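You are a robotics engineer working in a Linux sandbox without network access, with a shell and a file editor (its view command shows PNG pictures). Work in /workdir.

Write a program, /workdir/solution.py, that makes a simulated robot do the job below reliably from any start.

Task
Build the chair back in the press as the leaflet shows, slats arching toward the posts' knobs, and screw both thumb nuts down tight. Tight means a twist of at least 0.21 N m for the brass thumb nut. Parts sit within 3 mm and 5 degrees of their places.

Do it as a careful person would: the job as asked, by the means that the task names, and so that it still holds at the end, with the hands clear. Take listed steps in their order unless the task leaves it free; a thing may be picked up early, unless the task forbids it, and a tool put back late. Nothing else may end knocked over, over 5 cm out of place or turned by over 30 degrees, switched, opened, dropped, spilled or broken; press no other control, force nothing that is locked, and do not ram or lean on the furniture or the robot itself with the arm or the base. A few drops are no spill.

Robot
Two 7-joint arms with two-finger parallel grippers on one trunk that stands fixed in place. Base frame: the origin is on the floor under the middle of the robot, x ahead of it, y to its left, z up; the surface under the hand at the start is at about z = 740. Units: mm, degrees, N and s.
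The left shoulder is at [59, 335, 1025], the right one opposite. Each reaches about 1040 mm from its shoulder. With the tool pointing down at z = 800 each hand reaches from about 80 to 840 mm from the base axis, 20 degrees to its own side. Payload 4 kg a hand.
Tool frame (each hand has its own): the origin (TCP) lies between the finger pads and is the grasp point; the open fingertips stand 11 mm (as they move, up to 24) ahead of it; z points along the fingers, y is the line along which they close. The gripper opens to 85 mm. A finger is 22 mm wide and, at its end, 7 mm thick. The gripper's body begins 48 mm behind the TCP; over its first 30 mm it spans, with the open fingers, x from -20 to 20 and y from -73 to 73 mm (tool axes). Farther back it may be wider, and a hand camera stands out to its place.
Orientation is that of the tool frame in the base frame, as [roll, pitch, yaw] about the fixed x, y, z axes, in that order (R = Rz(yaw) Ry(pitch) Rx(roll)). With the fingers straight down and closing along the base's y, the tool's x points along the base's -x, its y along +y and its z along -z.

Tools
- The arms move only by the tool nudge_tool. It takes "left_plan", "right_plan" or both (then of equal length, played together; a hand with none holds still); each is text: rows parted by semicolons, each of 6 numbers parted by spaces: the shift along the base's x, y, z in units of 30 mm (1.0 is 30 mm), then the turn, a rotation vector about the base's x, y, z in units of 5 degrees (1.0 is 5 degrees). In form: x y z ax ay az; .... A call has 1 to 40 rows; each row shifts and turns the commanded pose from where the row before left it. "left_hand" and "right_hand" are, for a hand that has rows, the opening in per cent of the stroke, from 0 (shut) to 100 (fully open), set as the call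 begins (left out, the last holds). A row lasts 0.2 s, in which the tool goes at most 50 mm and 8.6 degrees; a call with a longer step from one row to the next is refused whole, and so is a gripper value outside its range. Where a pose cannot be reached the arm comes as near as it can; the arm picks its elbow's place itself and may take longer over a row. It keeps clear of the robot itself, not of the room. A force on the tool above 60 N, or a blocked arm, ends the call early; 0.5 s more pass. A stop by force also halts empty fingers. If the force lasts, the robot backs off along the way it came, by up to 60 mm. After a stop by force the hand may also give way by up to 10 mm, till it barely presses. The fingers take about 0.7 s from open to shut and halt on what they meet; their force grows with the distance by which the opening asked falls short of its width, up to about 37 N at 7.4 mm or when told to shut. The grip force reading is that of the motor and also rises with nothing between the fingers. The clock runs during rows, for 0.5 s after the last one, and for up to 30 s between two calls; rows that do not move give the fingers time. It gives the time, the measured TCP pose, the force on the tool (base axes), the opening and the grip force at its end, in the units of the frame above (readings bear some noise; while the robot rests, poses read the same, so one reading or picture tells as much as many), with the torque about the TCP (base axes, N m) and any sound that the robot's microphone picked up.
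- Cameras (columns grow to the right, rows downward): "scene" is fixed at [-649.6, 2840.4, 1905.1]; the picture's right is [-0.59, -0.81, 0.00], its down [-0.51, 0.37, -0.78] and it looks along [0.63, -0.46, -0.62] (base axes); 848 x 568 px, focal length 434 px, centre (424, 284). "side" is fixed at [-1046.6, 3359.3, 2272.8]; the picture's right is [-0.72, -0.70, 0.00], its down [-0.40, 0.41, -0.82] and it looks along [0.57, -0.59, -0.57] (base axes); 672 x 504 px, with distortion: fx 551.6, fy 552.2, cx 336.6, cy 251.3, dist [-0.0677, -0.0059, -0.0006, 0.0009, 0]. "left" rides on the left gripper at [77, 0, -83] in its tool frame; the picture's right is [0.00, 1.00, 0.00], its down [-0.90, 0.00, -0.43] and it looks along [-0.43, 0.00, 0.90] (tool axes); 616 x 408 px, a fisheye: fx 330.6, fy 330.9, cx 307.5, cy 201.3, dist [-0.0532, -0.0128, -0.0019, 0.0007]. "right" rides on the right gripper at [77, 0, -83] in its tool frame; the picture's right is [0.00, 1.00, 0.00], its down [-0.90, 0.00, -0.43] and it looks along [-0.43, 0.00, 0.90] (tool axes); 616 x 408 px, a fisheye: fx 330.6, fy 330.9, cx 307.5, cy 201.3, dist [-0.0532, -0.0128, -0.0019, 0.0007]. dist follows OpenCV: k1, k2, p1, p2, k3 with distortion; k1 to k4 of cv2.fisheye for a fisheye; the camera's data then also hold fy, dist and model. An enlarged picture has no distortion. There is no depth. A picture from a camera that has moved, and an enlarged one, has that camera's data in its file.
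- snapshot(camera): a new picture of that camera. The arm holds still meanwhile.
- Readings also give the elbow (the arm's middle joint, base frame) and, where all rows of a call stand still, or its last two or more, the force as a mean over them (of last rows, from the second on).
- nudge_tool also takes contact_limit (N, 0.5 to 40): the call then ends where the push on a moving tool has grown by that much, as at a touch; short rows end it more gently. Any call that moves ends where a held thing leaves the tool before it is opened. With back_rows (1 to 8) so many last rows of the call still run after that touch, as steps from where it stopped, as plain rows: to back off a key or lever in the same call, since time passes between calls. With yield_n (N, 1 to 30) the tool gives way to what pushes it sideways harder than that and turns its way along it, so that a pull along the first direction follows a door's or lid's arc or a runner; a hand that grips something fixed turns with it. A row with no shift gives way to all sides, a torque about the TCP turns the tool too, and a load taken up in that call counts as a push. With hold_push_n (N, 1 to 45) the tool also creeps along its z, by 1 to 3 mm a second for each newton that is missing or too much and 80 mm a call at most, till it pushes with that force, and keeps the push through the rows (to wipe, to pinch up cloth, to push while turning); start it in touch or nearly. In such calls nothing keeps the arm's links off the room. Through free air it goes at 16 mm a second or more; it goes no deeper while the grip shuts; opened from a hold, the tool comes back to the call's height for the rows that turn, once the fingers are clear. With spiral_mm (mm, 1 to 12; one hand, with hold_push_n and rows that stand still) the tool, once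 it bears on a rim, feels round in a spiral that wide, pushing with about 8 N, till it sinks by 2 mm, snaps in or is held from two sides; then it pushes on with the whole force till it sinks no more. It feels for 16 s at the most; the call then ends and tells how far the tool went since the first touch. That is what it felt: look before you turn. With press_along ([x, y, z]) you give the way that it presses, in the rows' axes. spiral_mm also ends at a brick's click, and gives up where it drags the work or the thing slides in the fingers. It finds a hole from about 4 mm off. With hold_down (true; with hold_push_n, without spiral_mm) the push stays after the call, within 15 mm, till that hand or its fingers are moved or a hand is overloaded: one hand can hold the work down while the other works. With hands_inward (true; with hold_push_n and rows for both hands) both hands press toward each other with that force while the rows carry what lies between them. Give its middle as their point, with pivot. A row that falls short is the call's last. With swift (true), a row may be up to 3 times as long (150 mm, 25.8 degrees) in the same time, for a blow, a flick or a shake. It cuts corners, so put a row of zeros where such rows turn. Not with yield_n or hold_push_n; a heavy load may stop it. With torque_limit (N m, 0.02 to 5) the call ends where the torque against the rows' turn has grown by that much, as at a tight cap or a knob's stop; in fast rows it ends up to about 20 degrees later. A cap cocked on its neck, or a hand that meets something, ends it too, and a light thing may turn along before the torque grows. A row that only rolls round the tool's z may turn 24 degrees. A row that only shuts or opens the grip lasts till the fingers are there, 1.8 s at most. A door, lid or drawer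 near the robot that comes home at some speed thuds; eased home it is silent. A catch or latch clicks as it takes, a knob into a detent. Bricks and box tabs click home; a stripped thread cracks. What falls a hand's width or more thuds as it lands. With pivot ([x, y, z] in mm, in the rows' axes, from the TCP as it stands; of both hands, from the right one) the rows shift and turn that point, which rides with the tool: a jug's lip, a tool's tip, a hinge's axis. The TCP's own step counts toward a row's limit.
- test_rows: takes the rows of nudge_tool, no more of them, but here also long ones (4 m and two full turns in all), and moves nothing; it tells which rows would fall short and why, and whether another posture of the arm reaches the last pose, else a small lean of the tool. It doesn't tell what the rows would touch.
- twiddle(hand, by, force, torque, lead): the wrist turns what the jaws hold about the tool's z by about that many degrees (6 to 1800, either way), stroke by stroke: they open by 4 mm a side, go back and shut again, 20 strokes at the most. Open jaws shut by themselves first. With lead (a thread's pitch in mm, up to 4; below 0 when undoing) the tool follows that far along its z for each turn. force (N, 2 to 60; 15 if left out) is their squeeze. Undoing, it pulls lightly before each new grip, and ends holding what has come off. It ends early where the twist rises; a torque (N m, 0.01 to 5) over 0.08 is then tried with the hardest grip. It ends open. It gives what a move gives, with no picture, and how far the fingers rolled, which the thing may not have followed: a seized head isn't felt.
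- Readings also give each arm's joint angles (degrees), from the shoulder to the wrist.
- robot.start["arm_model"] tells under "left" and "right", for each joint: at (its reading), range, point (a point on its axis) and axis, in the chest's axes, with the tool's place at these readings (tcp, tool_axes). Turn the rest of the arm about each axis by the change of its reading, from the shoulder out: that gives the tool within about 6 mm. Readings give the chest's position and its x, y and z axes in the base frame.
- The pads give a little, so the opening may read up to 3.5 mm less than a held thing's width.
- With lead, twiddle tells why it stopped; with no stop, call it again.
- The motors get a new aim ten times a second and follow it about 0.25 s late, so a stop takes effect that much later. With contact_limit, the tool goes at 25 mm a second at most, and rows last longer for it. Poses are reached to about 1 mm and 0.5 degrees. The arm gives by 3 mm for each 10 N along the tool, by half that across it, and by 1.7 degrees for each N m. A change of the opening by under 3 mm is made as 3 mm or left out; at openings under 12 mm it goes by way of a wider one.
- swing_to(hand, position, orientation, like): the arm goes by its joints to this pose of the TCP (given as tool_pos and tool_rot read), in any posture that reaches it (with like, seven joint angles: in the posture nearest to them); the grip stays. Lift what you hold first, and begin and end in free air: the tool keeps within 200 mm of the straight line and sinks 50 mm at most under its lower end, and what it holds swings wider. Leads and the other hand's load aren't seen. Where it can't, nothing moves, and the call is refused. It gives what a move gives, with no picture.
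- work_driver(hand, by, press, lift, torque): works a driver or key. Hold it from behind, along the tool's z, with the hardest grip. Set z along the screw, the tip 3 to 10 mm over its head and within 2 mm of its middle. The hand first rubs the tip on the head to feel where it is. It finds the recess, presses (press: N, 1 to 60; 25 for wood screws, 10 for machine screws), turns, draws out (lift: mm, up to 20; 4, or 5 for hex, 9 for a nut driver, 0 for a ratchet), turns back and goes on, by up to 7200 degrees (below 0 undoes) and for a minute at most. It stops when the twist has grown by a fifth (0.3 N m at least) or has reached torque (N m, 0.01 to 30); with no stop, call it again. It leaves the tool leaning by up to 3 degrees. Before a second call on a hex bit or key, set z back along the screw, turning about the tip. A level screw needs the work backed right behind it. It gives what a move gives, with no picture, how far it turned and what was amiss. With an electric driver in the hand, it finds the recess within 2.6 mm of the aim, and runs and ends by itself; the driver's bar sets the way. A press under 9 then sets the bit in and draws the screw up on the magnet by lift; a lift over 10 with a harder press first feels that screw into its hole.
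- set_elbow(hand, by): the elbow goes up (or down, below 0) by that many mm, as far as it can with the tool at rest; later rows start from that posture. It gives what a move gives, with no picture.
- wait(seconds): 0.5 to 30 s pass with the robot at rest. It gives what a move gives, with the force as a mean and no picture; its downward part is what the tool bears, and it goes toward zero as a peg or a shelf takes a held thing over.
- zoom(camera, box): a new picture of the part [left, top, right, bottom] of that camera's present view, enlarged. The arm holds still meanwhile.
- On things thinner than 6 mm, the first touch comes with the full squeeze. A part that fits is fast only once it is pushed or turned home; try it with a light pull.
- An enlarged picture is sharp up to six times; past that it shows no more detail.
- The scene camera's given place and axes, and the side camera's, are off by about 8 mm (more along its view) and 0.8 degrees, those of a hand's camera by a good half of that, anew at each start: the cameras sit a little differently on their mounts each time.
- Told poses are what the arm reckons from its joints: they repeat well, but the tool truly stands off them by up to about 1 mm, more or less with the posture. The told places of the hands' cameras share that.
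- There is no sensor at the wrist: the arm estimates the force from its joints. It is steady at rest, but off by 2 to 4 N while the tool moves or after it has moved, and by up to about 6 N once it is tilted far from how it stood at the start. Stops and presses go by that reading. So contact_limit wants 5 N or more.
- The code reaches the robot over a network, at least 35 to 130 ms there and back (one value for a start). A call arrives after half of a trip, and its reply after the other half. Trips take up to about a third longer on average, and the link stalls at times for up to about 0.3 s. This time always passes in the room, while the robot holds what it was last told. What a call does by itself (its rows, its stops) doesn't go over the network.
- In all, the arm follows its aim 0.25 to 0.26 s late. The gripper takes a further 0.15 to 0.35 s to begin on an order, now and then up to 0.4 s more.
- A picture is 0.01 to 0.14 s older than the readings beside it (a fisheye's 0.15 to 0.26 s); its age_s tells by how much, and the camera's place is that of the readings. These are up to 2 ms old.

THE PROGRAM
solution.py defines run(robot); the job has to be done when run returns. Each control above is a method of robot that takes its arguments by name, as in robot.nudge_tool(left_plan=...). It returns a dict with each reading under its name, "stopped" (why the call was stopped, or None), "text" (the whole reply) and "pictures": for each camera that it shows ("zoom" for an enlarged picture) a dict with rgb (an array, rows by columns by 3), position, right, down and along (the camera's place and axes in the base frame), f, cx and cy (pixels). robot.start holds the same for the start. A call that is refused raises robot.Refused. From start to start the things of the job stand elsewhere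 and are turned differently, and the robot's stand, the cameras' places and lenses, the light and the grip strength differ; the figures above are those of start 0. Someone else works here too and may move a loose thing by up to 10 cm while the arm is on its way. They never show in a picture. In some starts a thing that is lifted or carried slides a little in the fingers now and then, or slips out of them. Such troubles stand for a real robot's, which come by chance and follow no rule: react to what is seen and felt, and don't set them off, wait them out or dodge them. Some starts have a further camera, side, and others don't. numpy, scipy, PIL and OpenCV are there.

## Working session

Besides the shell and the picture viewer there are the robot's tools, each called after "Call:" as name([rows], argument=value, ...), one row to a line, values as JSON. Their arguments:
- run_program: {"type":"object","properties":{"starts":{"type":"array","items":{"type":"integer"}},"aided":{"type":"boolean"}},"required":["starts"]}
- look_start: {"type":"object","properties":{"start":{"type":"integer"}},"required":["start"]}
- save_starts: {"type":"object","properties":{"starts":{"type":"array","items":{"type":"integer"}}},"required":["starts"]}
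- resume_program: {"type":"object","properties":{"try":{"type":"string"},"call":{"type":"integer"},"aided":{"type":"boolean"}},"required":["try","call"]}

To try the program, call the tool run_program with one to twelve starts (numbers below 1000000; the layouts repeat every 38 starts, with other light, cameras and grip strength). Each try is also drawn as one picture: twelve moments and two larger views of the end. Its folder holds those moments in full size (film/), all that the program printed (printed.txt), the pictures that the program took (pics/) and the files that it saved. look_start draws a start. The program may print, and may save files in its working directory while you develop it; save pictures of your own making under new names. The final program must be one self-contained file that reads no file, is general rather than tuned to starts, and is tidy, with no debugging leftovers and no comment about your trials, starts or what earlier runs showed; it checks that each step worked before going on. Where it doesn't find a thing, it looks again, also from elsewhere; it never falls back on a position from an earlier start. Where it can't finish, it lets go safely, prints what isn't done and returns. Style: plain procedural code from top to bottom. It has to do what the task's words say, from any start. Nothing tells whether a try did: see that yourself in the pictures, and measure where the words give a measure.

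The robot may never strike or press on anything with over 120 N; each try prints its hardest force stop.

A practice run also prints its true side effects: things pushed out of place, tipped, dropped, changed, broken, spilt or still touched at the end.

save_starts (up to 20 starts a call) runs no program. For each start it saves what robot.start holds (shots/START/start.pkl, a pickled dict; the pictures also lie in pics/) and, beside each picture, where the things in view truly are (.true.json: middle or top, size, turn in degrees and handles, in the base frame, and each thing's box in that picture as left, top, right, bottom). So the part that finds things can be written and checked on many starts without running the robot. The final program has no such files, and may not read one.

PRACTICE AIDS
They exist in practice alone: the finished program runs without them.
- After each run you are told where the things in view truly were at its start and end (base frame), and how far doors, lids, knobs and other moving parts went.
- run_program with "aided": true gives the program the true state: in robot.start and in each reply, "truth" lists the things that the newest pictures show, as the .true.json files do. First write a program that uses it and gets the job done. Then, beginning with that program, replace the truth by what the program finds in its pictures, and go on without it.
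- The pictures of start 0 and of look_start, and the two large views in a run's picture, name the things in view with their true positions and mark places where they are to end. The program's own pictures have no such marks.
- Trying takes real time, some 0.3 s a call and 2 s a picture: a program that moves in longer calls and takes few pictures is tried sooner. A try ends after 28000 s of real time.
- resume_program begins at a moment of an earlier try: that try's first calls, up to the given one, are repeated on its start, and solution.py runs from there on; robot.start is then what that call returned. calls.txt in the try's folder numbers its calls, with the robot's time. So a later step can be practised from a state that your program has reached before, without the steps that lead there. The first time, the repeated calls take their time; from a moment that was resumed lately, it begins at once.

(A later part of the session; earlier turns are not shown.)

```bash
    LOAD[hand] = np.c_[apply(plan["held"], thing["balls"][:, :3]), thing["balls"][:, 3]]
    HELD.update(plan, origin=THINGS[name])
    RIDERS.pop(name, None)
    forget(name)
    move(hand, [shift(z=LIFT) @ AIM[hand]], 80)
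    keep_hold()


def holding():
    return opening(HELD["hand"]) > HELD["width"] - 4.5


def keep_hold():
    if not holding():
        raise Trouble(f"the {kind_of(HELD['name'])} slipped out of the fingers")


# ---------------------------------------------------------------- putting a part in its place


def landmarks(step, point):
    """The edges of what has been built, round a point, by which a step's part is lined up."""
    return joined([(part_of(name), shift(*-point) @ THINGS[name])
                   for name in ["press", *BUILT] if kind_of(name) in step.marks], step.radius)


def peeks(step, hover, point):
    """Tool poses above the hover pose, those first from which the part in the hand hides least of its place."""
    hand, name = HELD["hand"], HELD["name"]
    poses = np.array([shift(*offset) @ hover for offset in [PEEK * UP, *ring(32, PEEK, sides=8)]])
    marks, blocks = landmarks(step, point), blocks_but()
    seen = [len(in_sight(hand, marks, shift(*point), things_but() + [(part_of(name), pose @ HELD["held"])], pose))
            for pose in poses] * np.r_[1.2, np.ones(8)]
    spare = np.minimum(room_for(carried(poses, LOAD[hand]), LOAD[hand][:, 3], blocks),
                       hand_room(poses, opening(hand), blocks))
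    return [poses[k] for k in np.argsort(-seen) if spare[k] > min(10, spare[0] - 1)]


def bearings(step, hand, point):
    """How far the things round a point stand off their places as a hand's camera sees them, and its pictures."""
    held = part_of(HELD["name"]), tool(HELD["hand"]) @ HELD["held"]
    marks, others = landmarks(step, point), things_but() + [held]
    own = in_sight(hand, *held, things_but())
    own = own[np.linalg.norm(own - point, axis=1) < 190]
    shots = enlarge(hand, np.vstack([in_sight(hand, marks, shift(*point), others), own]))
    ways = WAYS[[0, 1, 2, 5]] * np.array([[4], [4], [1], [0.5]])
    found, sure, evidence = fit(marks, shift(*point), shots, ways, others, scanned=2)
    if step.kind == "saddle":
        found[1, 3] = point[1]
    return found @ shift(*-point) if sure > SURE - 0.07 and evidence > 5 else np.eye(4), shots


def measure_hold(shots):
    """Fit the held part to the pictures, and note how it sits in the hand; tells whether that could be made out."""
    hand, name = HELD["hand"], HELD["name"]
    pose, (x, y, z) = tool(hand) @ HELD["held"], tool(hand)[:3, :3].T

    def ways(slide):
        spins = min(3 * slide, 100 * slide / span_of(name)) * y, 0.6 * x, 0.6 * z
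        turns = [np.r_[np.cross(np.radians(spin), pose[:3, 3] - tool(hand)[:3, 3]), spin] for spin in spins]
        return [np.r_[slide * x, 0, 0, 0], np.r_[slide * z, 0, 0, 0], *turns, np.r_[0.5 * y, 0, 0, 0]]

    found, sure, _ = fit_near_or_far(part_of(name), pose, shots, ways, things_but())
    if sure > SURE - 0.12:
        HELD["held"] = inv(tool(hand)) @ found
    return sure > SURE - 0.12


def pictures_of(name, pose, eyes):
    """Pictures of a part; `eyes` gives for each hand the point to look round and the correction of its camera."""
    shots = []
    for hand, (point, correction) in eyes.items():
        points = in_sight(hand, part_of(name), inv(correction) @ pose, things_but(name))
        shots += [dict(shot, told=correction @ shot["told"])
                  for shot in enlarge(hand, points[np.linalg.norm(points - point, axis=1) < 190])]
    return shots


def sits(name, pose, goal, sideways):
    """Whether a part is down at its goal, the right way round, and no more than so far to the side."""
    step = min((gap(goal, each) for each in pose @ part_of(name)["alike"]), key=lambda step: size(step[3:]))
    across = np.ptp(apply(goal, part_of(name)["points"])[:, :2], axis=0)
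    rise = step[2] + np.radians(np.abs(step[4:2:-1]) @ across / 2)
    return -7 < rise < 5 and size(step[:2]) < sideways and size(step[3:5]) < 8 and abs(step[5]) < 20


def sink(hand, descent, wobble, force):
    """Lower the tool; past the mouth of a hole it goes round in small circles, or a tenon would stick on the chamfer."""
    top, rows = AIM[hand], np.arange(36 if wobble else 0)
    radii = np.minimum(wobble, 0.4 * np.minimum(rows + 1, rows[::-1]))
    circles = [shift(radius * np.cos(k * np.pi / 3), radius * np.sin(k * np.pi / 3), -4 - 7 * (k + 1) / 36) @ top
               for k, radius in enumerate(radii)]
    move(hand, [shift(z=-4) @ top, *circles, shift(z=-descent - 2) @ top], 25, rest=1, contact_limit=force)


def line_up(step, goal, attempt):
    """Bring the held part over its goal and measure both; gives where the goal is seen, and the cameras that watch."""
    hand, other, name = HELD["hand"], OTHER[HELD["hand"]], HELD["name"]
    point = np.r_[goal[:2, 3], apply(goal, part_of(name)["points"])[:, 2].min()]
    way, width, blocks = place_path(goal @ inv(HELD["held"]), step.descent), HELD["place width"], blocks_but()
    spots = [pose for pose in peeks(step, way[0], point) if np.isfinite(best_track(hand, [pose] + way, width, blocks)[0])]
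    peek = spots[attempt % len(spots)] if spots else way[0]
    if attempt and can_follow(hand, [peek] + way, width, blocks):
        move(hand, [peek], 80, rest=1)
        track = joints(hand)[None]
    else:
        track = go(hand, [peek] + way, width, name)
    keep_hold()
    if attempt and step.after_audit:
        audit(other)
    end = far_end(name, goal, other)
    own = unit((camera_of(planned_shot(hand))[:3, 3] - end) * (1, SIDE[other], 0))
    sides = sorted(ring(1, 0.75)[8:14], key=lambda side: abs(own @ side) + abs(side.sum() - 0.75) / 3)
    watched = span_of(name) > 50 and any(watch(other, end, side, track[::2]) for side in np.roll(sides, -attempt, 0)[::2])
    offset, shots = bearings(step, hand, point)
    eyes = {hand: (point, np.eye(4))}
    if watched:
        theirs, more = bearings(step, other, end)
        eyes[other] = end, offset @ inv(theirs)
        shots += [dict(shot, told=eyes[other][1] @ shot["told"]) for shot in more]
    return measure_hold(shots), offset, eyes


def put(step):
    """Lower the held part into its place, lined up by what the cameras see, and let go of it there."""
    hand, name, goal = HELD["hand"], HELD["name"], HELD["goal"]
    for attempt in range(5):
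        measured, offset, eyes = line_up(step, goal, attempt)
        if measured or attempt > 1:
            hover = shift(z=step.descent) @ offset @ goal @ inv(HELD["held"])
            move_exactly(hand, hover, span_of(name))
            sink(hand, step.descent, step.wobble, 9 + 2 * attempt)
            if not holding():
                break
            measure_hold(pictures_of(name, tool(hand) @ HELD["held"], eyes))
            if sits(name, tool(hand) @ HELD["held"], offset @ goal, 6):
                break
            move(hand, [shift(z=hover[2, 3] - AIM[hand][2, 3]) @ AIM[hand]], 50)
    else:
        raise Trouble(f"the {kind_of(name)} would not go into its place")
    let_go(HELD["place width"])
    LAST_SEEN[name] = goal = shift(z=-step.fall) @ goal
    pose = look_for(name, offset @ goal, pictures_of(name, offset @ goal, eyes))
    if pose is not None and sits(name, pose, offset @ goal, 4):
        THINGS[name], BUILT[name] = goal, step
    else:
        FALLEN.add(step.kind)


def let_go(width):
    hand = HELD["hand"]
    grip(hand, width)
    LOAD[hand] = NOTHING
    HELD.clear()
    move(hand, [AIM[hand] @ shift(z=-BACK_OFF)], 100, rest=1)


def set_down(goal, width):
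    """Lay the held part down at a pose on the table, or stand it where it stood."""
    hand, name = HELD["hand"], HELD["name"]
    pose = goal @ inv(HELD["held"])
    go(hand, place_path(pose, LIFT), width, name)
    keep_hold()
    move_exactly(hand, shift(z=20) @ pose, span_of(name))
    sink(hand, 22, 1.5 * (goal[2, 3] > TABLE + 50), 6)
    THINGS[name] = goal
    let_go(width)


def free_hand():
    """After a mishap, put the held part back, or note where it fell."""
    hand, name = HELD["hand"], HELD["name"]
    try:
        keep_hold()
        move(hand, [shift(z=LIFT) @ AIM[hand]], 80)
        set_down(HELD["origin"], HELD["pick width"])
    except Trouble:
        if holding():
            move(hand, [shift(z=TABLE - AIM[hand][2, 3]) @ AIM[hand]], 25, contact_limit=6)
        pose = tool(hand) @ HELD["held"]
        if size(gap(pose, HELD["origin"])[:3]) > LIFT + 5:
            LAST_SEEN[name] = pose
        FALLEN.add(kind_of(name))
        let_go(HELD["pick width"])


def audit(hand):
    """Look over the chair's parts that have been placed; one that is not seen in its place counts as astray."""
    names = [name for name in BUILT if kind_of(name) in ("post", "rung", "slat", "saddle")]
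    points = apply(THINGS["press"], box(-15, 15, -200, 180, 30, 200))
    for toward in ((-1, 0.25 * SIDE[hand], 0.7), (-1, -0.3 * SIDE[hand], 1.2)):
        if names and look_at(hand, points, toward, 400):
            poses = [look_for(name, THINGS[name], close_up(hand, name, THINGS[name])) for name in names]
            names = [name for name, pose in zip(names, poses) if pose is None or not sits(name, pose, THINGS[name], 6)]
    for name in names:
        FALLEN.add(BUILT.pop(name).kind)
        forget(name)
    if names:
        raise Trouble(f"a {kind_of(names[0])} is not in its place")


def part_at(step):
    return next((name for name, each in BUILT.items() if each is step), None)


def install(step):
    """Put a part in a step's place, or else bring one to where it can be taken there from."""
    place, drop = THINGS["press"] @ step.place, step.descent + PEEK
    goal, names = shift(z=step.fall) @ place, [name for name in NAMES if kind_of(name) == step.kind and name not in BUILT]
    names = [name for name in names if size(gap(place, THINGS[name])[:3]) < 30] or names
    if sits(names[0], THINGS[names[0]], place, 5):
        alike = place @ part_of(names[0])["alike"]
        THINGS[names[0]] = min(alike, key=lambda pose: size(gap(pose, THINGS[names[0]])[3:]))
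        BUILT[names[0]] = step
        return
    plans = [choose_grasp(name, THINGS[name], goal, drop, part_of(name)["grasps"]) for name in names]
    plans = [plan for plan in plans if plan] or [plan_move(name, THINGS[name], goal, drop) for name in names]
    if any(plans):
        take(min(filter(None, plans), key=lambda plan: plan["cost"]))
        return put(step)
    name = names[CHANCE.integers(len(names))]
    plan = plan_stopover(name, goal, drop)
    if plan:
        take(plan)
        set_down(plan["goal"], plan["place width"])
    elif THINGS[name][2, 3] < TABLE + 16:
        drag(name)
    else:
        raise Trouble(f"found no way to take a {step.kind} to its place")
EOF
python3 - <<'EOF'
from ed import *
sub('j_screw.py','NUT_GRIP, NUT_OPEN = 31.0, 42.0\n','NUT_GRIP, NUT_OPEN = 31.0, 42.0\nTURNING = {}      # name -> how a nut is turned, and how far it has sunk\n')
sub('j_screw.py','''    ways = np.vstack([across_view(shots[0], THINGS[name][:3, 3], 3), WAYS[5] * 15, WAYS[2] * 5])''','''    ways = np.vstack([across_view(planned_shot(hand), THINGS[name][:3, 3], 3), WAYS[5] * 15, WAYS[2] * 5])''')
sub('j_screw.py','''    hand, others = plan["hand"], things_but(name)
    shots = enlarge(hand, in_sight(hand, PARTS["nut"], THINGS[name], others))
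''','''    hand = plan["hand"]
''')
sub('j_screw.py','fit(PARTS["nut"], THINGS[name], shots, ways, others)','fit(PARTS["nut"], THINGS[name], close_up(hand, name, THINGS[name]), ways, things_but(name))')
sub('j_screw.py','''    widths, top = np.array(widths), int(np.argmax(widths))
    return min(widths[top] - widths[:top + 1].min(), widths[top] - widths[top:].min()) >= 0.35 and np.ptp(twists) >= 0.25''',
'''    rise, fall = (widths - np.minimum.accumulate(widths)).max(), (np.maximum.accumulate(widths) - widths).max()
    return min(rise, fall) >= 0.35 and np.ptp(twists) >= 0.25''')
sub('j_screw.py','''def screw(name, plan, tighten):
    """Turn a nut down to just above its seat, or on until it is tight."""
    hand, (_, _, sweep), depth = plan["hand"], plan["stroke"], NUT_START - NUT_SEAT
''','''def screw(name, tighten):
    """Turn a nut down to just above its seat, or on until it is tight."""
    plan = TURNING.get(name) or TURNING.setdefault(name, plan_strokes(name))
    hand, (_, _, sweep), depth = plan["hand"], plan["stroke"], NUT_START - NUT_SEAT
    if plan["sunk"] > depth - 1.5 and not tighten:
        return
''')
open('/workdir/src/k_run.py','w').write('''# ---------------------------------------------------------------- the job

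# A step: its title in the leaflet, the kind of part and its place on the press; the last descent into that place and
# the radius of the circles on the way in; the kinds of things that the part is lined up by, and within what radius;
# how far it falls when let go; whether what has been built is looked over first.
Step = namedtuple("Step", "title kind place descent wobble marks radius fall after_audit", defaults=(0, False))
LOWER, CHAIR = shift(0, -7, 42) @ turn(z=-90), ("press", "post", "rung", "slat")
STEPS = [
    Step("the lower post", "post", LOWER, 33, 0, CHAIR, 150),
    *(Step("the rungs", "rung", LOWER @ shift(x, 0, 69), 20, 1.5, ("post",), 45) for x in RUNG_HOLES[::-1]),
    *(Step("the slats", "slat", LOWER @ shift(x, 0, 69), 20, 1.5, ("post",), 45) for x in SLAT_SLOTS[::-1]),
    Step("the upper post", "post", LOWER @ shift(z=138) @ turn(x=180), 21, 0, CHAIR, 150, after_audit=True),
    *(Step("the saddles", "saddle", shift(0, y, 194) @ turn(z=90), 18, 0, CHAIR[1:], 70) for y in CRADLES[::-1]),
    Step("the bar", "bar", shift(z=216) @ turn(z=90), 48, 0.8, ("press",), 260, after_audit=True),
    *(Step("the washers", "washer", shift(0, y, 227.5), 18, 0.7, ("press",), 18, fall=10.5) for y in RODS[::-1]),
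    *(Step("the thumb nuts", "nut", shift(0, y, NUT_START), 18, 0.7, ("press",), 18) for y in RODS[::-1])]


def build():
    """Go through the leaflet's steps in their order; what is done already is passed over."""
    if "leaflet" not in THINGS:
        find_press()
    for step in STEPS:
        for _ in range(8):
            if not part_at(step):
                search()
                if step.after_audit:
                    audit("left")
                install(step)
        if not part_at(step):
            raise Trouble(f"the {step.kind} did not stay in its place")
        if step.kind == "nut":
            screw(part_at(step), tighten=False)
    for step in (STEPS[-1], STEPS[-2], STEPS[-1]):
        screw(part_at(step), tighten=True)
    audit("left")


def run(robot):
    NOW.update(robot.start, robot=robot)
    mishaps = []
    while len(mishaps) < 20 and mishaps.count(mishaps[-1] if mishaps else None) < 4:
        try:
            build()
            print("The chair back is in the press and both thumb nuts are tight.")
            break
        except Trouble as trouble:
            mishaps.append((len(BUILT), str(trouble)))
            if HELD:
                free_hand()
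    else:
        left = dict.fromkeys(step.title for step in STEPS if not part_at(step))
        print(f"Not done: {', '.join([*left, 'tightening the nuts'])} ({mishaps[-1][1]}).")
    if "press" in THINGS:
        for hand in HANDS:
            park(hand)
''')
# ---- dev logging
s=open('/workdir/src/z_log.py').read()
s=s.replace("traced('put_back')","traced('free_hand'); traced('set_down'); traced('audit'); traced('hunt',lambda a,r:ps(THINGS[a[0]])); traced('examine',lambda a,r:'none' if r is None else ps(r)); traced('plan_stopover',lambda a,r:'none' if r is None else ps(r['goal'])); traced('build')")
s=s.replace("    while f.f_code.co_name.startswith('<'): f=f.f_back","    while f.f_code.co_name.startswith('<') or f.f_code.co_name=='fit_near_or_far': f=f.f_back")
i=s.index('_install=install'); j=s.index('STOP_AFTER=99')
s=s[:i]+'''def save_state():
    state=dict(THINGS=THINGS,BUILT={n:[k for k,s in enumerate(STEPS) if s is t][0] for n,t in BUILT.items()},RIDERS=RIDERS,MOUNT_ERROR=MOUNT_ERROR,AIM=AIM,LAST_SEEN=LAST_SEEN,FALLEN=FALLEN,TURNING=TURNING,LENS={h:{k:v for k,v in l.items() if k not in('rgb','tone','truth')} for h,l in LENS.items()},NOW={k:v for k,v in NOW.items() if k not in('robot','pictures','truth')})
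    pickle.dump(state,open('state%d.pkl'%NCALL[0],'wb'))
_search=search
def search():
    save_state()
    log('=== %d built, at call %d clock %.0f real %.0f missing %s'%(len(BUILT),NCALL[0],NOW['clock'],time.time()-T0,missing()))
    if len(BUILT)>=STOP_AFTER: raise SystemExit
    return _search()
_swing=swing
def swing(hand,goal):
    r=_swing(hand,goal)
    if not r: log('  SWING OFF',hand,goal.round(),joints(hand).round())
    return r
'''+s[j:]
open('/workdir/src/z_log.py','w').write(s)
s=open('/workdir/xr.py').read()
open('/workdir/xr.py','w').write('''# ---- dev: resume from a saved state
import glob
_find_press=find_press
def find_press():
    global STOP_AFTER
    s=NOW['robot'].start
    if s['clock']<1: return _find_press()
    best=None
    for f in sorted(glob.glob('/workdir/runs/*/state*.pkl'))[::-1]:
        st=pickle.load(open(f,'rb'))
        d=sum(np.abs(np.array(st['NOW'][h+'_joint angles'])-s[h+'_joint angles']).sum() for h in HANDS)+abs(st['NOW']['clock']-s['clock'])/10
        if best is None or d<best[0]-1e-6: best=(d,f,st)
    d,f,st=best
    log('resume',f,d); NCALL[0]=int(f.split('state')[-1][:-4])
    B=st['BUILT'] if isinstance(st['BUILT'],dict) else {n:k for k,n in enumerate(st['BUILT'])}
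    THINGS.update(st['THINGS']); BUILT.update({n:STEPS[k] for n,k in B.items()}); RIDERS.clear(); RIDERS.update(st['RIDERS'])
    MOUNT_ERROR.update(st['MOUNT_ERROR']); AIM.update(st['AIM']); LENS.update(st['LENS'])
    LAST_SEEN.update(st.get('LAST_SEEN',{})); FALLEN.update(st.get('FALLEN',())); TURNING.update(st.get('TURNING',{}))
    for k,v in st['NOW'].items(): NOW.setdefault(k,v)
    STOP_AFTER=len(BUILT)+MORE
MORE=1
''')
EOF
python3 - <<'EOF'
s=open('/workdir/dry.py').read()
s=s.replace("""    def search(near=None):
        for n in G.NAMES:
            if n not in G.THINGS and n not in G.BUILT and G.HELD.get('name')!=n:
                stats['notes'].append('search '+n); G.note(n,LAST[n])""","""    def search():
        for n in G.missing():
            stats['notes'].append('search '+n); G.note(n,G.LAST_SEEN[n])""")
s=s.replace("fit=lambda part,pose,*a,**k:(pose,.8,100),sits=lambda *a:True)","fit=lambda part,pose,*a,**k:(pose,.8,100))")
s=s.replace("""        r=_pd(name); stats['notes'].append('drag '+name); G.THINGS[name]=G.shift(*r[2])@G.THINGS[name]; _go=G.go
        keep=G.THINGS[name]; G.THINGS[name]=G.shift(*-r[2])@keep
        def forget(n): G.THINGS[n]=keep
        g['forget']=forget
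        return r
    g['plan_drag']=plan_drag""","""        r=_pd(name); stats['notes'].append('drag '+name); stats['step']=r[2]; return r
    g['plan_drag']=plan_drag
    _drag=G.drag
    def drag(name):
        _drag(name); G.LAST_SEEN[name]=G.shift(*stats['step'])@G.LAST_SEEN[name]
    g['drag']=drag
    _sd=G.set_down
    def set_down(*a):
        stats['notes'].append('set_down '+G.HELD['name']); _sd(*a)
    g['set_down']=set_down""")
s=s.replace("'put_back','screw'","'free_hand','screw','plan_stopover'")
open('/workdir/dry.py','w').write(s)
EOF
python3 mk.py && cat dryall.sh && timeout 550 python3 dry.py 0 20
```

```text
#!/bin/bash
python3 dry.py $(seq 0 2 37) > /tmp/d0.txt 2>&1 &
python3 dry.py $(seq 1 2 37) > /tmp/d1.txt 2>&1 &
wait
cat /tmp/d0.txt /tmp/d1.txt | sort -n
0 px604 py11 OK cpu 46 clock 818 sw 94 short 0 pol1 rul1 rul0 rul0 sll3 sll2 sll1 por2 sar3 sar1 bal2 wal4 war1 nul3 l0/60/180 nur2 r0/90/180 
20 px749 py9 OK cpu 36 clock 899 sw 100 short 0 pol6 rul1 rul1 rul1 sll5 sll4 sll3 por7 sar10 sar6 bal9 wal7 war1 nul3 l30/30/90 nur2 r30/60/90 
```

```bash
cd /workdir && ls && wc -l src/*.py && cat mk.py dryall.sh lg.sh && cat src/a_geom.py src/b_arm.py
```

```text
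cal1.py
col.py
col2.py
det1.py
devlib.py
devtruth.py
dimfit.py
dry.py
dryall.sh
dv.py
e1.py
e2.py
e3.py
e4.py
e5.py
e6.py
e7.py
e8.py
ed.py
exp.py
exp2.py
exp3.py
fing.py
fing2.py
fing3.py
fv.py
gaps.py
geo1.py
geo2.py
geo3.py
ik1.py
leaf.pkl
lf.py
lf2.py
lf3.py
lg.sh
mk.py
mm.py
mont.py
nutfit.py
ov.py
pics
presses.pkl
rf.py
runs
s1.py
shots
solution.py
src
src_bak1
src_v1
start0
stk.py
t1.py
t2.py
t3.py
t4.py
t5.py
tmp1.py
v
vis.py
why.py
why2.py
x1.py
x2.py
xr.py
   135 src/a_geom.py
   361 src/b_arm.py
   174 src/c_fit.py
    86 src/d_look.py
   134 src/e_parts.py
   112 src/f_find.py
   174 src/g_plan.py
   260 src/h_survey.py
   328 src/i_carry.py
   111 src/j_screw.py
    56 src/k_run.py
    83 src/z_log.py
  2014 total
import sys,glob
src=''.join(open(f).read().rstrip()+'\n\n\n' for f in sorted(glob.glob('src/*.py'))+sys.argv[1:])
open('solution.py','w').write(src)
#!/bin/bash
python3 dry.py $(seq 0 2 37) > /tmp/d0.txt 2>&1 &
python3 dry.py $(seq 1 2 37) > /tmp/d1.txt 2>&1 &
wait
cat /tmp/d0.txt /tmp/d1.txt | sort -n
#!/bin/bash
# lg.sh run start from-pattern [calls]
f=runs/$(printf %03d $1)_start$2/log.txt
if [ -n "$4" ]; then sed -n "/$3/,\$p" $f; else sed -n "/$3/,\$p" $f | grep -vE '^   #|^ route . ?|^ search|^ go |^ take|^ put |^ sits .* True' | sed 's/ \[[0-9.]*s\]$//'; fi | cut -c1-${W:-200}
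import itertools
from collections import namedtuple

import cv2
import numpy as np
from scipy.ndimage import gaussian_filter1d
from scipy.spatial import ConvexHull
from scipy.spatial.distance import cdist
from scipy.spatial.transform import Rotation

# ---------------------------------------------------------------- poses (4x4, mm and degrees)

UP = np.array([0.0, 0.0, 1.0])


def frame(at=(0, 0, 0), turn=(0, 0, 0)):
    pose = np.eye(4)
    pose[:3, :3] = Rotation.from_rotvec(np.radians(turn)).as_matrix()
    pose[:3, 3] = at
    return pose


def shift(x=0.0, y=0.0, z=0.0):
    return frame((x, y, z))


def turn(x=0.0, y=0.0, z=0.0):
    return frame(turn=(x, y, z))


def inv(pose):
    return np.linalg.inv(pose)


def apply(pose, points):
    return np.asarray(points, float) @ pose[:3, :3].T + pose[:3, 3]


def nudged(pose, step):
    """The pose shifted by step[:3] and turned about its origin by step[3:], both in base axes."""
    out = turn(*step[3:]) @ pose
    out[:3, 3] = pose[:3, 3] + step[:3]
    return out


def gap(start, end):
    """The step that takes one pose to another."""
    spin = Rotation.from_matrix(end[:3, :3] @ start[:3, :3].T).as_rotvec(degrees=True)
    return np.r_[end[:3, 3] - start[:3, 3], spin]


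def size(vector):
    return float(np.linalg.norm(vector))


def unit(vectors):
    vectors = np.asarray(vectors, float)
    return vectors / np.maximum(np.linalg.norm(vectors, axis=-1, keepdims=True), 1e-9)


def yaw_of(pose):
    return float(np.degrees(np.arctan2(pose[1, 0], pose[0, 0])))


def tilt_of(pose):
    return float(np.degrees(np.arccos(np.clip(pose[2, 2], -1, 1))))


def aim(at, heading, pitch):
    """A tool pose whose fingers point `pitch` off straight down toward `heading`, camera on top."""
    return frame(at) @ turn(z=heading) @ turn(y=-pitch) @ turn(x=180)


# ---------------------------------------------------------------- shapes of the parts


def box(x0, x1, y0, y1, z0, z1):
    return np.array(list(itertools.product((x0, x1), (y0, y1), (z0, z1))), float)


def ring(radius, z, x=0.0, y=0.0, sides=24):
    angle = np.arange(sides) * 2 * np.pi / sides
    return np.c_[x + radius * np.cos(angle), y + radius * np.sin(angle), np.full(sides, z)]


def lathe(profile, x=0.0, y=0.0, sides=24):
    return np.vstack([ring(radius, z, x, y, sides) for radius, z in profile])


def rectangle(half_x, half_y, z, x=0.0, y=0.0):
    return np.array([[x + a * half_x, y + b * half_y, z] for a, b in ((1, 1), (-1, 1), (-1, -1), (1, -1))])


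def shape(solids, marks=(), spacing=2.0):
    """A part made of convex solids (point sets) and marks (closed lines, seen where they run counterclockwise).

    Its edges are kept as sample points, each with the edge's direction and the normals of the two
    faces that meet there."""
    planes, edges = [], []
    for points in solids:
        hull = ConvexHull(points)
        planes.append(np.unique(hull.equations.round(6), axis=0))
        for face, (corners, neighbours) in enumerate(zip(hull.simplices, hull.neighbors)):
            for k, other in enumerate(neighbours):
                one, two = hull.equations[face, :3], hull.equations[other, :3]
                if other > face and one @ two < 0.99995:
                    edges.append((points[corners[k - 1]], points[corners[k - 2]], one, two, one @ two < 0.88))
    for line in marks:
        normal = unit(np.cross(line[1] - line[0], line[2] - line[1]))
        edges += [(a, b, normal, normal, True) for a, b in zip(line, np.roll(line, 1, axis=0))]
    rows = []
    for a, b, one, two, sharp in edges:
        length = size(b - a)
        count = int(np.clip(round(length / spacing), 1, 12 + length / spacing / 3))
        rows += [np.r_[a + (b - a) * (k + 0.5) / count, (b - a) / length, one, two, sharp] for k in range(count)]
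    rows = np.array(rows)

    def solid_at(points):
        return np.any([(points @ each[:, :3].T + each[:, 3]).max(axis=1) < 0 for each in planes], axis=0)

    points, one, two = rows[:, :3], 0.3 * rows[:, 6:9], 0.3 * rows[:, 9:12]
    if len(solids) > 1:
        seam = (solid_at(points + one - two) | solid_at(points - one + two)) & ~solid_at(points + one + two)
        rows = rows[~(seam & (np.abs((one * two).sum(axis=1)) < 0.04))]
    return {"solids": solids, "planes": planes, "points": rows[:, :3], "along": rows[:, 3:6],
            "one": rows[:, 6:9], "two": rows[:, 9:12], "sharp": rows[:, 12] > 0}


def joined(things, radius=np.inf):
    """Several parts (shape, pose) as one, with only those edges that lie within a radius of its origin."""
    out = {key: np.vstack([part[key] @ pose[:3, :3].T for part, pose in things]) for key in ("along", "one", "two")}
    out["points"] = np.vstack([apply(pose, part["points"]) for part, pose in things])
    out["sharp"] = np.hstack([part["sharp"] for part, _ in things])
    out = {key: rows[np.linalg.norm(out["points"], axis=1) < radius] for key, rows in out.items()}
    return dict(out, planes=[planes @ inv(pose) for part, pose in things for planes in part["planes"]])
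# ---------------------------------------------------------------- the robot and its arms

HANDS = ("right", "left")
OTHER = {"left": "right", "right": "left"}
SIDE = {"left": 1, "right": -1}
UPPER_ARM, FOREARM, WRIST = 420.8, 314.4, 309.5
PARKED = {"left": np.array([-35.0, -20, 0, 95, 0, 80, 0]), "right": np.array([0.0, -25, 0, 90, 0, 85, 0])}
NOW = {}      # the robot and its latest readings
AIM = {}      # the pose that each tool was last told to take
NOTHING = np.zeros((0, 4))
LOAD = {"left": NOTHING, "right": NOTHING}      # balls round what a hand holds, in its frame
CHANCE = np.random.default_rng(0)


class Trouble(Exception):
    """A step did not work out."""


def call(control, **arguments):
    reply = getattr(NOW["robot"], control)(**arguments)
    NOW.update(reply)
    return reply


def tool(hand):
    pose = shift(*NOW[hand + "_tool_pos"])
    pose[:3, :3] = Rotation.from_euler("xyz", NOW[hand + "_tool_rot"], degrees=True).as_matrix()
    return pose


def joints(hand):
    return np.array(NOW[hand + "_joint angles"], float)


def opening(hand):
    return NOW[hand + "_gripper_width"]


def chain(hand, angles):
    """For each posture, a point on each joint's axis, the axes, and the tool's pose."""
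    model, angles = NOW["arm_model"][hand], np.atleast_2d(angles)
    spin = np.tile(np.array(NOW["chest axes"], float).T, (len(angles), 1, 1))
    place = np.tile(np.array(NOW["chest position"], float), (len(angles), 1))
    points, axes = np.zeros((2, len(angles), 7, 3))
    for k, (point, axis) in enumerate(zip(np.array(model["point"]), unit(model["axis"]))):
        points[:, k], axes[:, k] = spin @ point + place, spin @ axis
        spin = spin @ Rotation.from_rotvec(np.radians(angles[:, k:k + 1] - model["at"][k]) * axis).as_matrix()
        place = points[:, k] - spin @ point
    poses = np.tile(np.eye(4), (len(angles), 1, 1))
    poses[:, :3, :3] = spin @ Rotation.from_matrix(np.array(model["tool_axes"]).T).as_matrix()
    poses[:, :3, 3] = spin @ np.array(model["tcp"]) + place
    return points, axes, poses


def jacobian(points, axes, poses):
    """Tool speeds for each joint's speed: shifts in units of 300 mm, turns in radians."""
    return np.concatenate([np.cross(axes, poses[:, None, :3, 3] - points) / 300, axes], axis=2).transpose(0, 2, 1)


def settle(hand, angles, pose, rounds=3):
    """Bring the tool from nearby postures to the pose by the least change; also tells which got there."""
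    for _ in range(rounds):
        points, axes, poses = chain(hand, angles)
        error = np.c_[(pose[:3, 3] - poses[:, :3, 3]) / 300,
                      Rotation.from_matrix(pose[:3, :3] @ poses[:, :3, :3].transpose(0, 2, 1)).as_rotvec()]
        speeds = jacobian(points, axes, poses)
        back = speeds.transpose(0, 2, 1)
        angles = angles + np.degrees(back @ np.linalg.solve(speeds @ back + 1e-5 * np.eye(6), error[..., None]))[..., 0]
    return angles, np.linalg.norm(error, axis=1) < 0.004


def shoulder_of(hand):
    return np.array(NOW["arm_model"][hand]["point"][1]) @ NOW["chest axes"] + NOW["chest position"]


def stretch(hand, poses):
    """How far the wrist would be from the shoulder."""
    return np.linalg.norm(poses[..., :3, 3] - WRIST * poses[..., :3, 2] - shoulder_of(hand), axis=-1)


def postures(hand, pose):
    """Postures all round the elbow's circle that put the tool at the pose."""
    _, axes, rest = chain(hand, np.zeros(7))
    shoulder, wrist = shoulder_of(hand), pose[:3, 3] - WRIST * pose[:3, 2]
    span, line = size(wrist - shoulder), unit(wrist - shoulder)
    if not 250 < span < UPPER_ARM + FOREARM - 3:
        return np.zeros((0, 7))
    along = (UPPER_ARM ** 2 - FOREARM ** 2 + span ** 2) / (2 * span)
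    aside = unit(np.cross(line, UP))
    swivel = np.radians(np.arange(-96, 97, 12))[:, None]
    elbow = along * line + np.sqrt(UPPER_ARM ** 2 - along ** 2) * (
        np.cos(swivel) * np.cross(aside, line) + np.sin(swivel) * aside)
    upper, fore = unit(elbow), unit(wrist - shoulder - elbow)
    hinge = unit(np.cross(upper, fore))
    first = Rotation.from_matrix(np.stack([np.cross(hinge, upper), hinge, upper], axis=2))
    second = Rotation.from_matrix(np.stack([np.cross(hinge, fore), hinge, fore], axis=2))
    last = second.inv() * Rotation.from_matrix(pose[:3, :3] @ rest[0, :3, :3].T)
    bend = np.degrees(np.arccos((upper * fore).sum(axis=1)))
    ways = [[angles, angles * (1, -1, 1) + (180, 0, 180)]
            for angles in (part.as_euler("ZYZ", degrees=True) for part in (first, last))]
    angles = np.vstack([np.c_[a, bend, b] for a in ways[0] for b in ways[1]])
    angles, there = settle(hand, (angles * np.round(axes[0].sum(axis=1)) + 180) % 360 - 180, pose, 5)
    return angles[there & (slack(hand, angles) > 0)]


def limits(hand):
    """The ranges that the joints are kept in; the wrist is never bent backward."""
    low, high = np.array(NOW["arm_model"][hand]["range"]).T
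    return (np.maximum(low + 6, (-130, -32, -130, 0, -130, 2, -180)),
            np.minimum(high - 6, (130, 120, 130, 180, 130, 120, 180)))


def slack(hand, angles):
    """How many degrees the nearest joint is from where it should stop."""
    low, high = limits(hand)
    return np.minimum(angles - low, high - angles).min(axis=-1)


def strain(hand, angles):
    """A cost that grows near the joints' stops and where the arm is nimble in too few ways."""
    nimble = np.linalg.svd(jacobian(*chain(hand, angles)), compute_uv=False)[:, -1]
    return (np.maximum(0, 1 - slack(hand, angles) / 20) ** 2 * 3 + np.maximum(0, 1 - nimble / 0.3) ** 2 * 5)


def between(start, end, length, angle):
    """Poses from after the start to the end, no farther apart than the length and the angle."""
    step = gap(start, end)
    count = int(max(1, np.ceil(size(step[:3]) / length), np.ceil(size(step[3:]) / angle)))
    return [nudged(start, step * (k + 1) / count) for k in range(count)]


# ---------------------------------------------------------------- keeping clear of things


def fingertip(width):
    """How far the fingertips stand ahead of the grasp point."""
    return np.sqrt(57.5 ** 2 - (width / 2 - 5.7) ** 2) - 33.0


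def hand_balls(width):
    """Balls (x, y, z, radius) that cover the gripper and the wrist, in the tool's frame."""
    tip, half = fingertip(width), width / 2
    finger = [(x, half + 4, tip - z, 4) for x in (-7.5, 0, 7.5) for z in (3.5, 11, 19)]
    finger += [(x, half + out, tip - z, r) for x in (-5, 5) for out, z, r in ((7, 29, 7), (13, 42, 12), (22, 52, 13))]
    finger += [(0, 30 + half / 2, -58, 17), (0, 50 + half / 5, -75, 17), (0, 18, -68, 22)]
    finger += [(-42, 10, -92, 18), (-42, 10, -110, 18), (55, 22, -152, 30)]
    body = [(0, 0, -110, 44), (80, 0, -98, 27)]
    body += [(0, 0, z, 52) for z in (-170, -215, -260)]
    return np.array(finger + [(x, -y, z, r) for x, y, z, r in finger] + body)


def carried(poses, balls):
    return np.einsum("nij,kj->nki", poses[:, :3, :3], balls[:, :3]) + poses[:, None, :3, 3]


def arm_balls(hand, angles, width, load):
    """The centres, for each posture, and the radii of balls that cover an arm with its load."""
    points, _, poses = chain(hand, angles)
    share = np.linspace(0, 1, 7)[None, 1:, None]
    links = [points[:, a, None] + share * (points[:, b, None] - points[:, a, None]) for a, b in ((1, 3), (3, 5))]
    balls = np.vstack([hand_balls(width), load])
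    radii = np.r_[62, 62, 62, 62, 66, 82, 62, 58, 58, 58, 58, 66, balls[:, 3]]
    return np.concatenate(links + [carried(poses, balls)], axis=1), radii


def room_for(centres, radii, blocks):
    """For each set of balls, the least distance to any of the blocks (pose, half sizes)."""
    least = np.full(len(centres), 60.0)
    low, high = centres.min(axis=0) - radii[:, None] - 60, centres.max(axis=0) + radii[:, None] + 60
    for pose, half in blocks:
        extent = np.abs(pose[:3, :3]) @ half
        near = ((high > pose[:3, 3] - extent) & (low < pose[:3, 3] + extent)).all(axis=1)
        if near.any():
            out = np.abs((centres[:, near] - pose[:3, 3]) @ pose[:3, :3]) - half
            distance = np.linalg.norm(np.maximum(out, 0), axis=2) + np.minimum(out.max(axis=2), 0)
            least = np.minimum(least, (distance - radii[near]).min(axis=1))
    return least


def apart(hand, angles, width, load, others):
    """For each posture, the least distance to the other arm in any of its postures."""
    centres, radii = arm_balls(hand, angles, width, load)
    big = (radii > 16) | (np.arange(len(radii)) >= len(radii) - len(load))
    least = np.full(len(centres), 200.0)
    for posture in others:
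        theirs, their_radii = arm_balls(OTHER[hand], posture, opening(OTHER[hand]), LOAD[OTHER[hand]])
        distance = (cdist(centres[:, big].reshape(-1, 3), theirs[0]) - their_radii).min(axis=1)
        least = np.minimum(least, (distance.reshape(len(centres), -1) - radii[big]).min(axis=1) - 55)
    return least


def room(hand, angles, width, load, blocks, others=None):
    """For each posture, the least distance to the blocks, to the arm's own upper part and to the other arm.

    The other arm is taken as it stands, unless postures are given for it."""
    centres, radii = arm_balls(hand, angles, width, load)
    big = np.flatnonzero((radii > 16) | (np.arange(len(radii)) >= len(radii) - len(load)))[10:]
    own = np.linalg.norm(centres[:, big, None] - centres[:, None, :4], axis=3) - radii[big, None]
    return np.min([room_for(centres, radii, blocks), own.min(axis=(1, 2)) - 55,
                   apart(hand, angles, width, load, [joints(OTHER[hand])] if others is None else others)], axis=0)


def tracks_along(hand, angles, path, width, blocks):
    """For those postures from which the tool can follow the path: how the joints would go, and the strain."""
    tracks, cost = angles[:, None], np.zeros(len(angles))
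    for pose in [path[0]] + [pose for a, b in zip(path, path[1:]) for pose in between(a, b, 35, 8)]:
        if len(tracks):
            angles, there = settle(hand, tracks[:, -1], pose)
            keep = there & (slack(hand, angles) > 0) & (room(hand, angles, width, NOTHING, blocks, [PARKED[OTHER[hand]]]) > 0)
            cost = np.maximum(cost, strain(hand, angles))[keep]
            tracks = np.concatenate([tracks, angles[:, None]], axis=1)[keep]
    return tracks, cost


def can_follow(hand, path, width, blocks):
    return len(tracks_along(hand, joints(hand)[None], [tool(hand)] + path, width, blocks)[0]) > 0


def best_track(hand, path, width, blocks):
    """The cost of the best way for the joints to take the tool along a path, and their postures on it."""
    tracks, cost = tracks_along(hand, postures(hand, path[0]), path, width, blocks)
    if not len(tracks):
        return np.inf, None
    first = tracks[:, 0]
    centres, radii = arm_balls(hand, first, width, NOTHING)
    cost = cost + np.maximum(0, 1 - room_for(centres[:, :12], radii[:12], blocks) / 60) ** 2 * 2
    cost = cost + np.abs(first - joints(hand)).max(axis=1) / 120 + ((first[:, 0::2] / 130) ** 2).sum(axis=1) / 2
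    return cost.min(), tracks[np.argmin(cost)]


def effort(start, end):
    """How long and how wide a swing between postures is."""
    change = np.abs(np.asarray(end) - start)
    return change.max(axis=-1) + 0.4 * change[..., :4].sum(axis=-1)


def free_share(starts, targets, free):
    """For each swing between postures, the share of it that can be gone through free postures."""
    counts = np.ceil(np.abs(targets - starts).max(axis=1) / 1.6).clip(1)
    done, going = np.zeros(len(starts)), np.ones(len(starts), bool)
    while going.any():
        shares = np.minimum(1, (done[going, None] + np.arange(1, 13)) / counts[going, None])
        angles = starts[going, None] + shares[..., None] * (targets - starts)[going, None]
        steps = free(angles.reshape(-1, 7)).reshape(-1, 12).cumprod(axis=1).sum(axis=1)
        done[going] += steps
        going[going] = (steps == 12) & (done < counts)[going]
    return np.minimum(1, done / counts)


def shortened(way, free):
    """The cost and the postures of the shortest way that goes through some of a way's postures."""
    first, second = np.triu_indices(len(way), 1)
    clear = (second == first + 1) | (free_share(way[first], way[second], free) == 1)
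    best = [(0.0, [])] + [(np.inf, [])] * (len(way) - 1)
    for a, b in zip(first[clear], second[clear]):
        best[b] = min(best[b], (best[a][0] + effort(way[a], way[b]) + 20, best[a][1] + [b]))
    return best[-1][0], list(way[best[-1][1]])


def route(hand, goal, blocks, straight):
    """Postures through which the arm can swing to the goal without touching anything, or None.

    Trees of free swings are grown from both ends until they meet."""
    ends, width = np.array([joints(hand), goal]), opening(hand)
    tight = room(hand, ends, width, LOAD[hand], blocks) - 2

    def free(angles):
        wanted = (tight + 1.5 * np.abs(angles[:, None] - ends).max(axis=2)).min(axis=1)
        return (room(hand, angles, width, LOAD[hand], blocks) >= np.minimum(22, wanted)) & (chain(hand, angles)[2][:, 2, 2] < 0)

    def grow(tree, targets):
        tips = np.array([branch[-1] for branch in tree])
        nearest = effort(tips[:, None], targets).argmin(axis=0)
        shares = free_share(tips[nearest], targets, free)
        stops = tips[nearest] + (np.where(shares < 1, 0.7 * shares, 1)[:, None] * (targets - tips[nearest]))
        new = [tree[k] + [stop] for k, stop in zip(nearest, stops)]
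        tree += [branch for branch in new if effort(*branch[-2:]) > 8]
        return new, shares == 1

    if straight and free_share(ends[:1], ends[1:], free)[0] == 1:
        return [goal]
    line, trees = np.linspace(*ends, 5), [[[end]] for end in ends]
    raised = [settle(hand, angles[None], shift(x=-back, z=up) @ pose, 5)[0][0]
              for angles, pose in zip(line, chain(hand, line)[2]) for up, back in ((70, 0), (140, 40), (220, 100), (60, 120))]
    for count in range(30):
        near = np.vstack([raised, line, (line + PARKED[hand]) / 2])
        targets = np.clip(CHANCE.normal(near, min(45, 4 * (count - straight) ** 2 + 1)), *limits(hand))
        mine = grow(trees[count % 2], targets)[0]
        theirs, met = grow(trees[1 - count % 2], np.array([branch[-1] for branch in mine]))
        ways = [np.array(a + b[-2::-1])[::1 - count % 2 * 2] for a, b, there in zip(mine, theirs, met) if there]
        if ways:
            ways = sorted(ways, key=lambda way: effort(way[:-1], way[1:]).sum())[:4]
            return min((shortened(way, free) for way in ways), key=lambda result: result[0])[1]
    return None


# ---------------------------------------------------------------- moving


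def swing(hand, goal):
    """Go by the joints, in pieces short enough for the tool to keep near a straight line; tells if it got there."""
    start = joints(hand)
    track = chain(hand, np.linspace(start, goal, 21))[2]
    places = track[:, :3, 3]
    if (np.linalg.norm(places - np.linspace(places[0], places[-1], 21), axis=1).max() > 150
            or places[:, 2].min() < places[[0, -1], 2].min() - 35):
        return swing(hand, (start + goal) / 2) and swing(hand, goal)
    try:
        call("swing_to", hand=hand, position=places[-1].tolist(), like=goal.tolist(),
             orientation=Rotation.from_matrix(track[-1, :3, :3]).as_euler("xyz", degrees=True).tolist())
    except NOW["robot"].Refused:
        return False
    AIM[hand] = tool(hand) if NOW["stopped"] else track[-1]
    if NOW["stopped"]:
        raise Trouble(NOW["stopped"])
    return np.abs(joints(hand) - goal).max() < 12


def travel(hand, goal, blocks):
    """Swing to a posture; tells whether a way there was found."""
    for attempt in range(5):
        if np.abs(goal - joints(hand)).max() < 0.5:
            return True
        stops = route(hand, goal, blocks, attempt == 0)
        if stops is None:
            break
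        if all(swing(hand, stop) for stop in stops):
            return not move(hand, [], rest=1)
    return False


def move(hand, poses, speed=150, width=None, rest=0, **options):
    """Take the tool along straight lines through the poses; tells whether it was stopped on the way."""
    steps = [AIM[hand]]
    for pose in poses:
        steps += between(steps[-1], pose, speed * 0.2, 8.5)
    steps += steps[-1:] * rest
    if width is not None:
        options[hand + "_hand"] = float(np.clip(width / 0.85, 0, 100))
    for first in range(0, len(steps) - 1, 40):
        piece = steps[first:first + 41]
        rows = [gap(a, b) / (30, 30, 30, 5, 5, 5) for a, b in zip(piece, piece[1:])]
        call("nudge_tool", **{hand + "_plan": ";".join(" ".join(f"{v:.5f}" for v in row) for row in rows)}, **options)
        AIM[hand] = piece[-1]
        if NOW["stopped"]:
            AIM[hand] = tool(hand)
            return True
    return False


def grip(hand, width):
    move(hand, [], width=width, rest=1)


def move_exactly(hand, pose, span):
    """Take the tool to a pose, and make up for what it falls short by at the far end of a span."""
    move(hand, [pose], 80, rest=1)
    for _ in range(2):
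        short = gap(tool(hand), pose)
        if size(short[:3]) + np.radians(size(short[3:])) * span > 0.7:
            move(hand, [nudged(AIM[hand], 0.8 * short)], rest=1)
```

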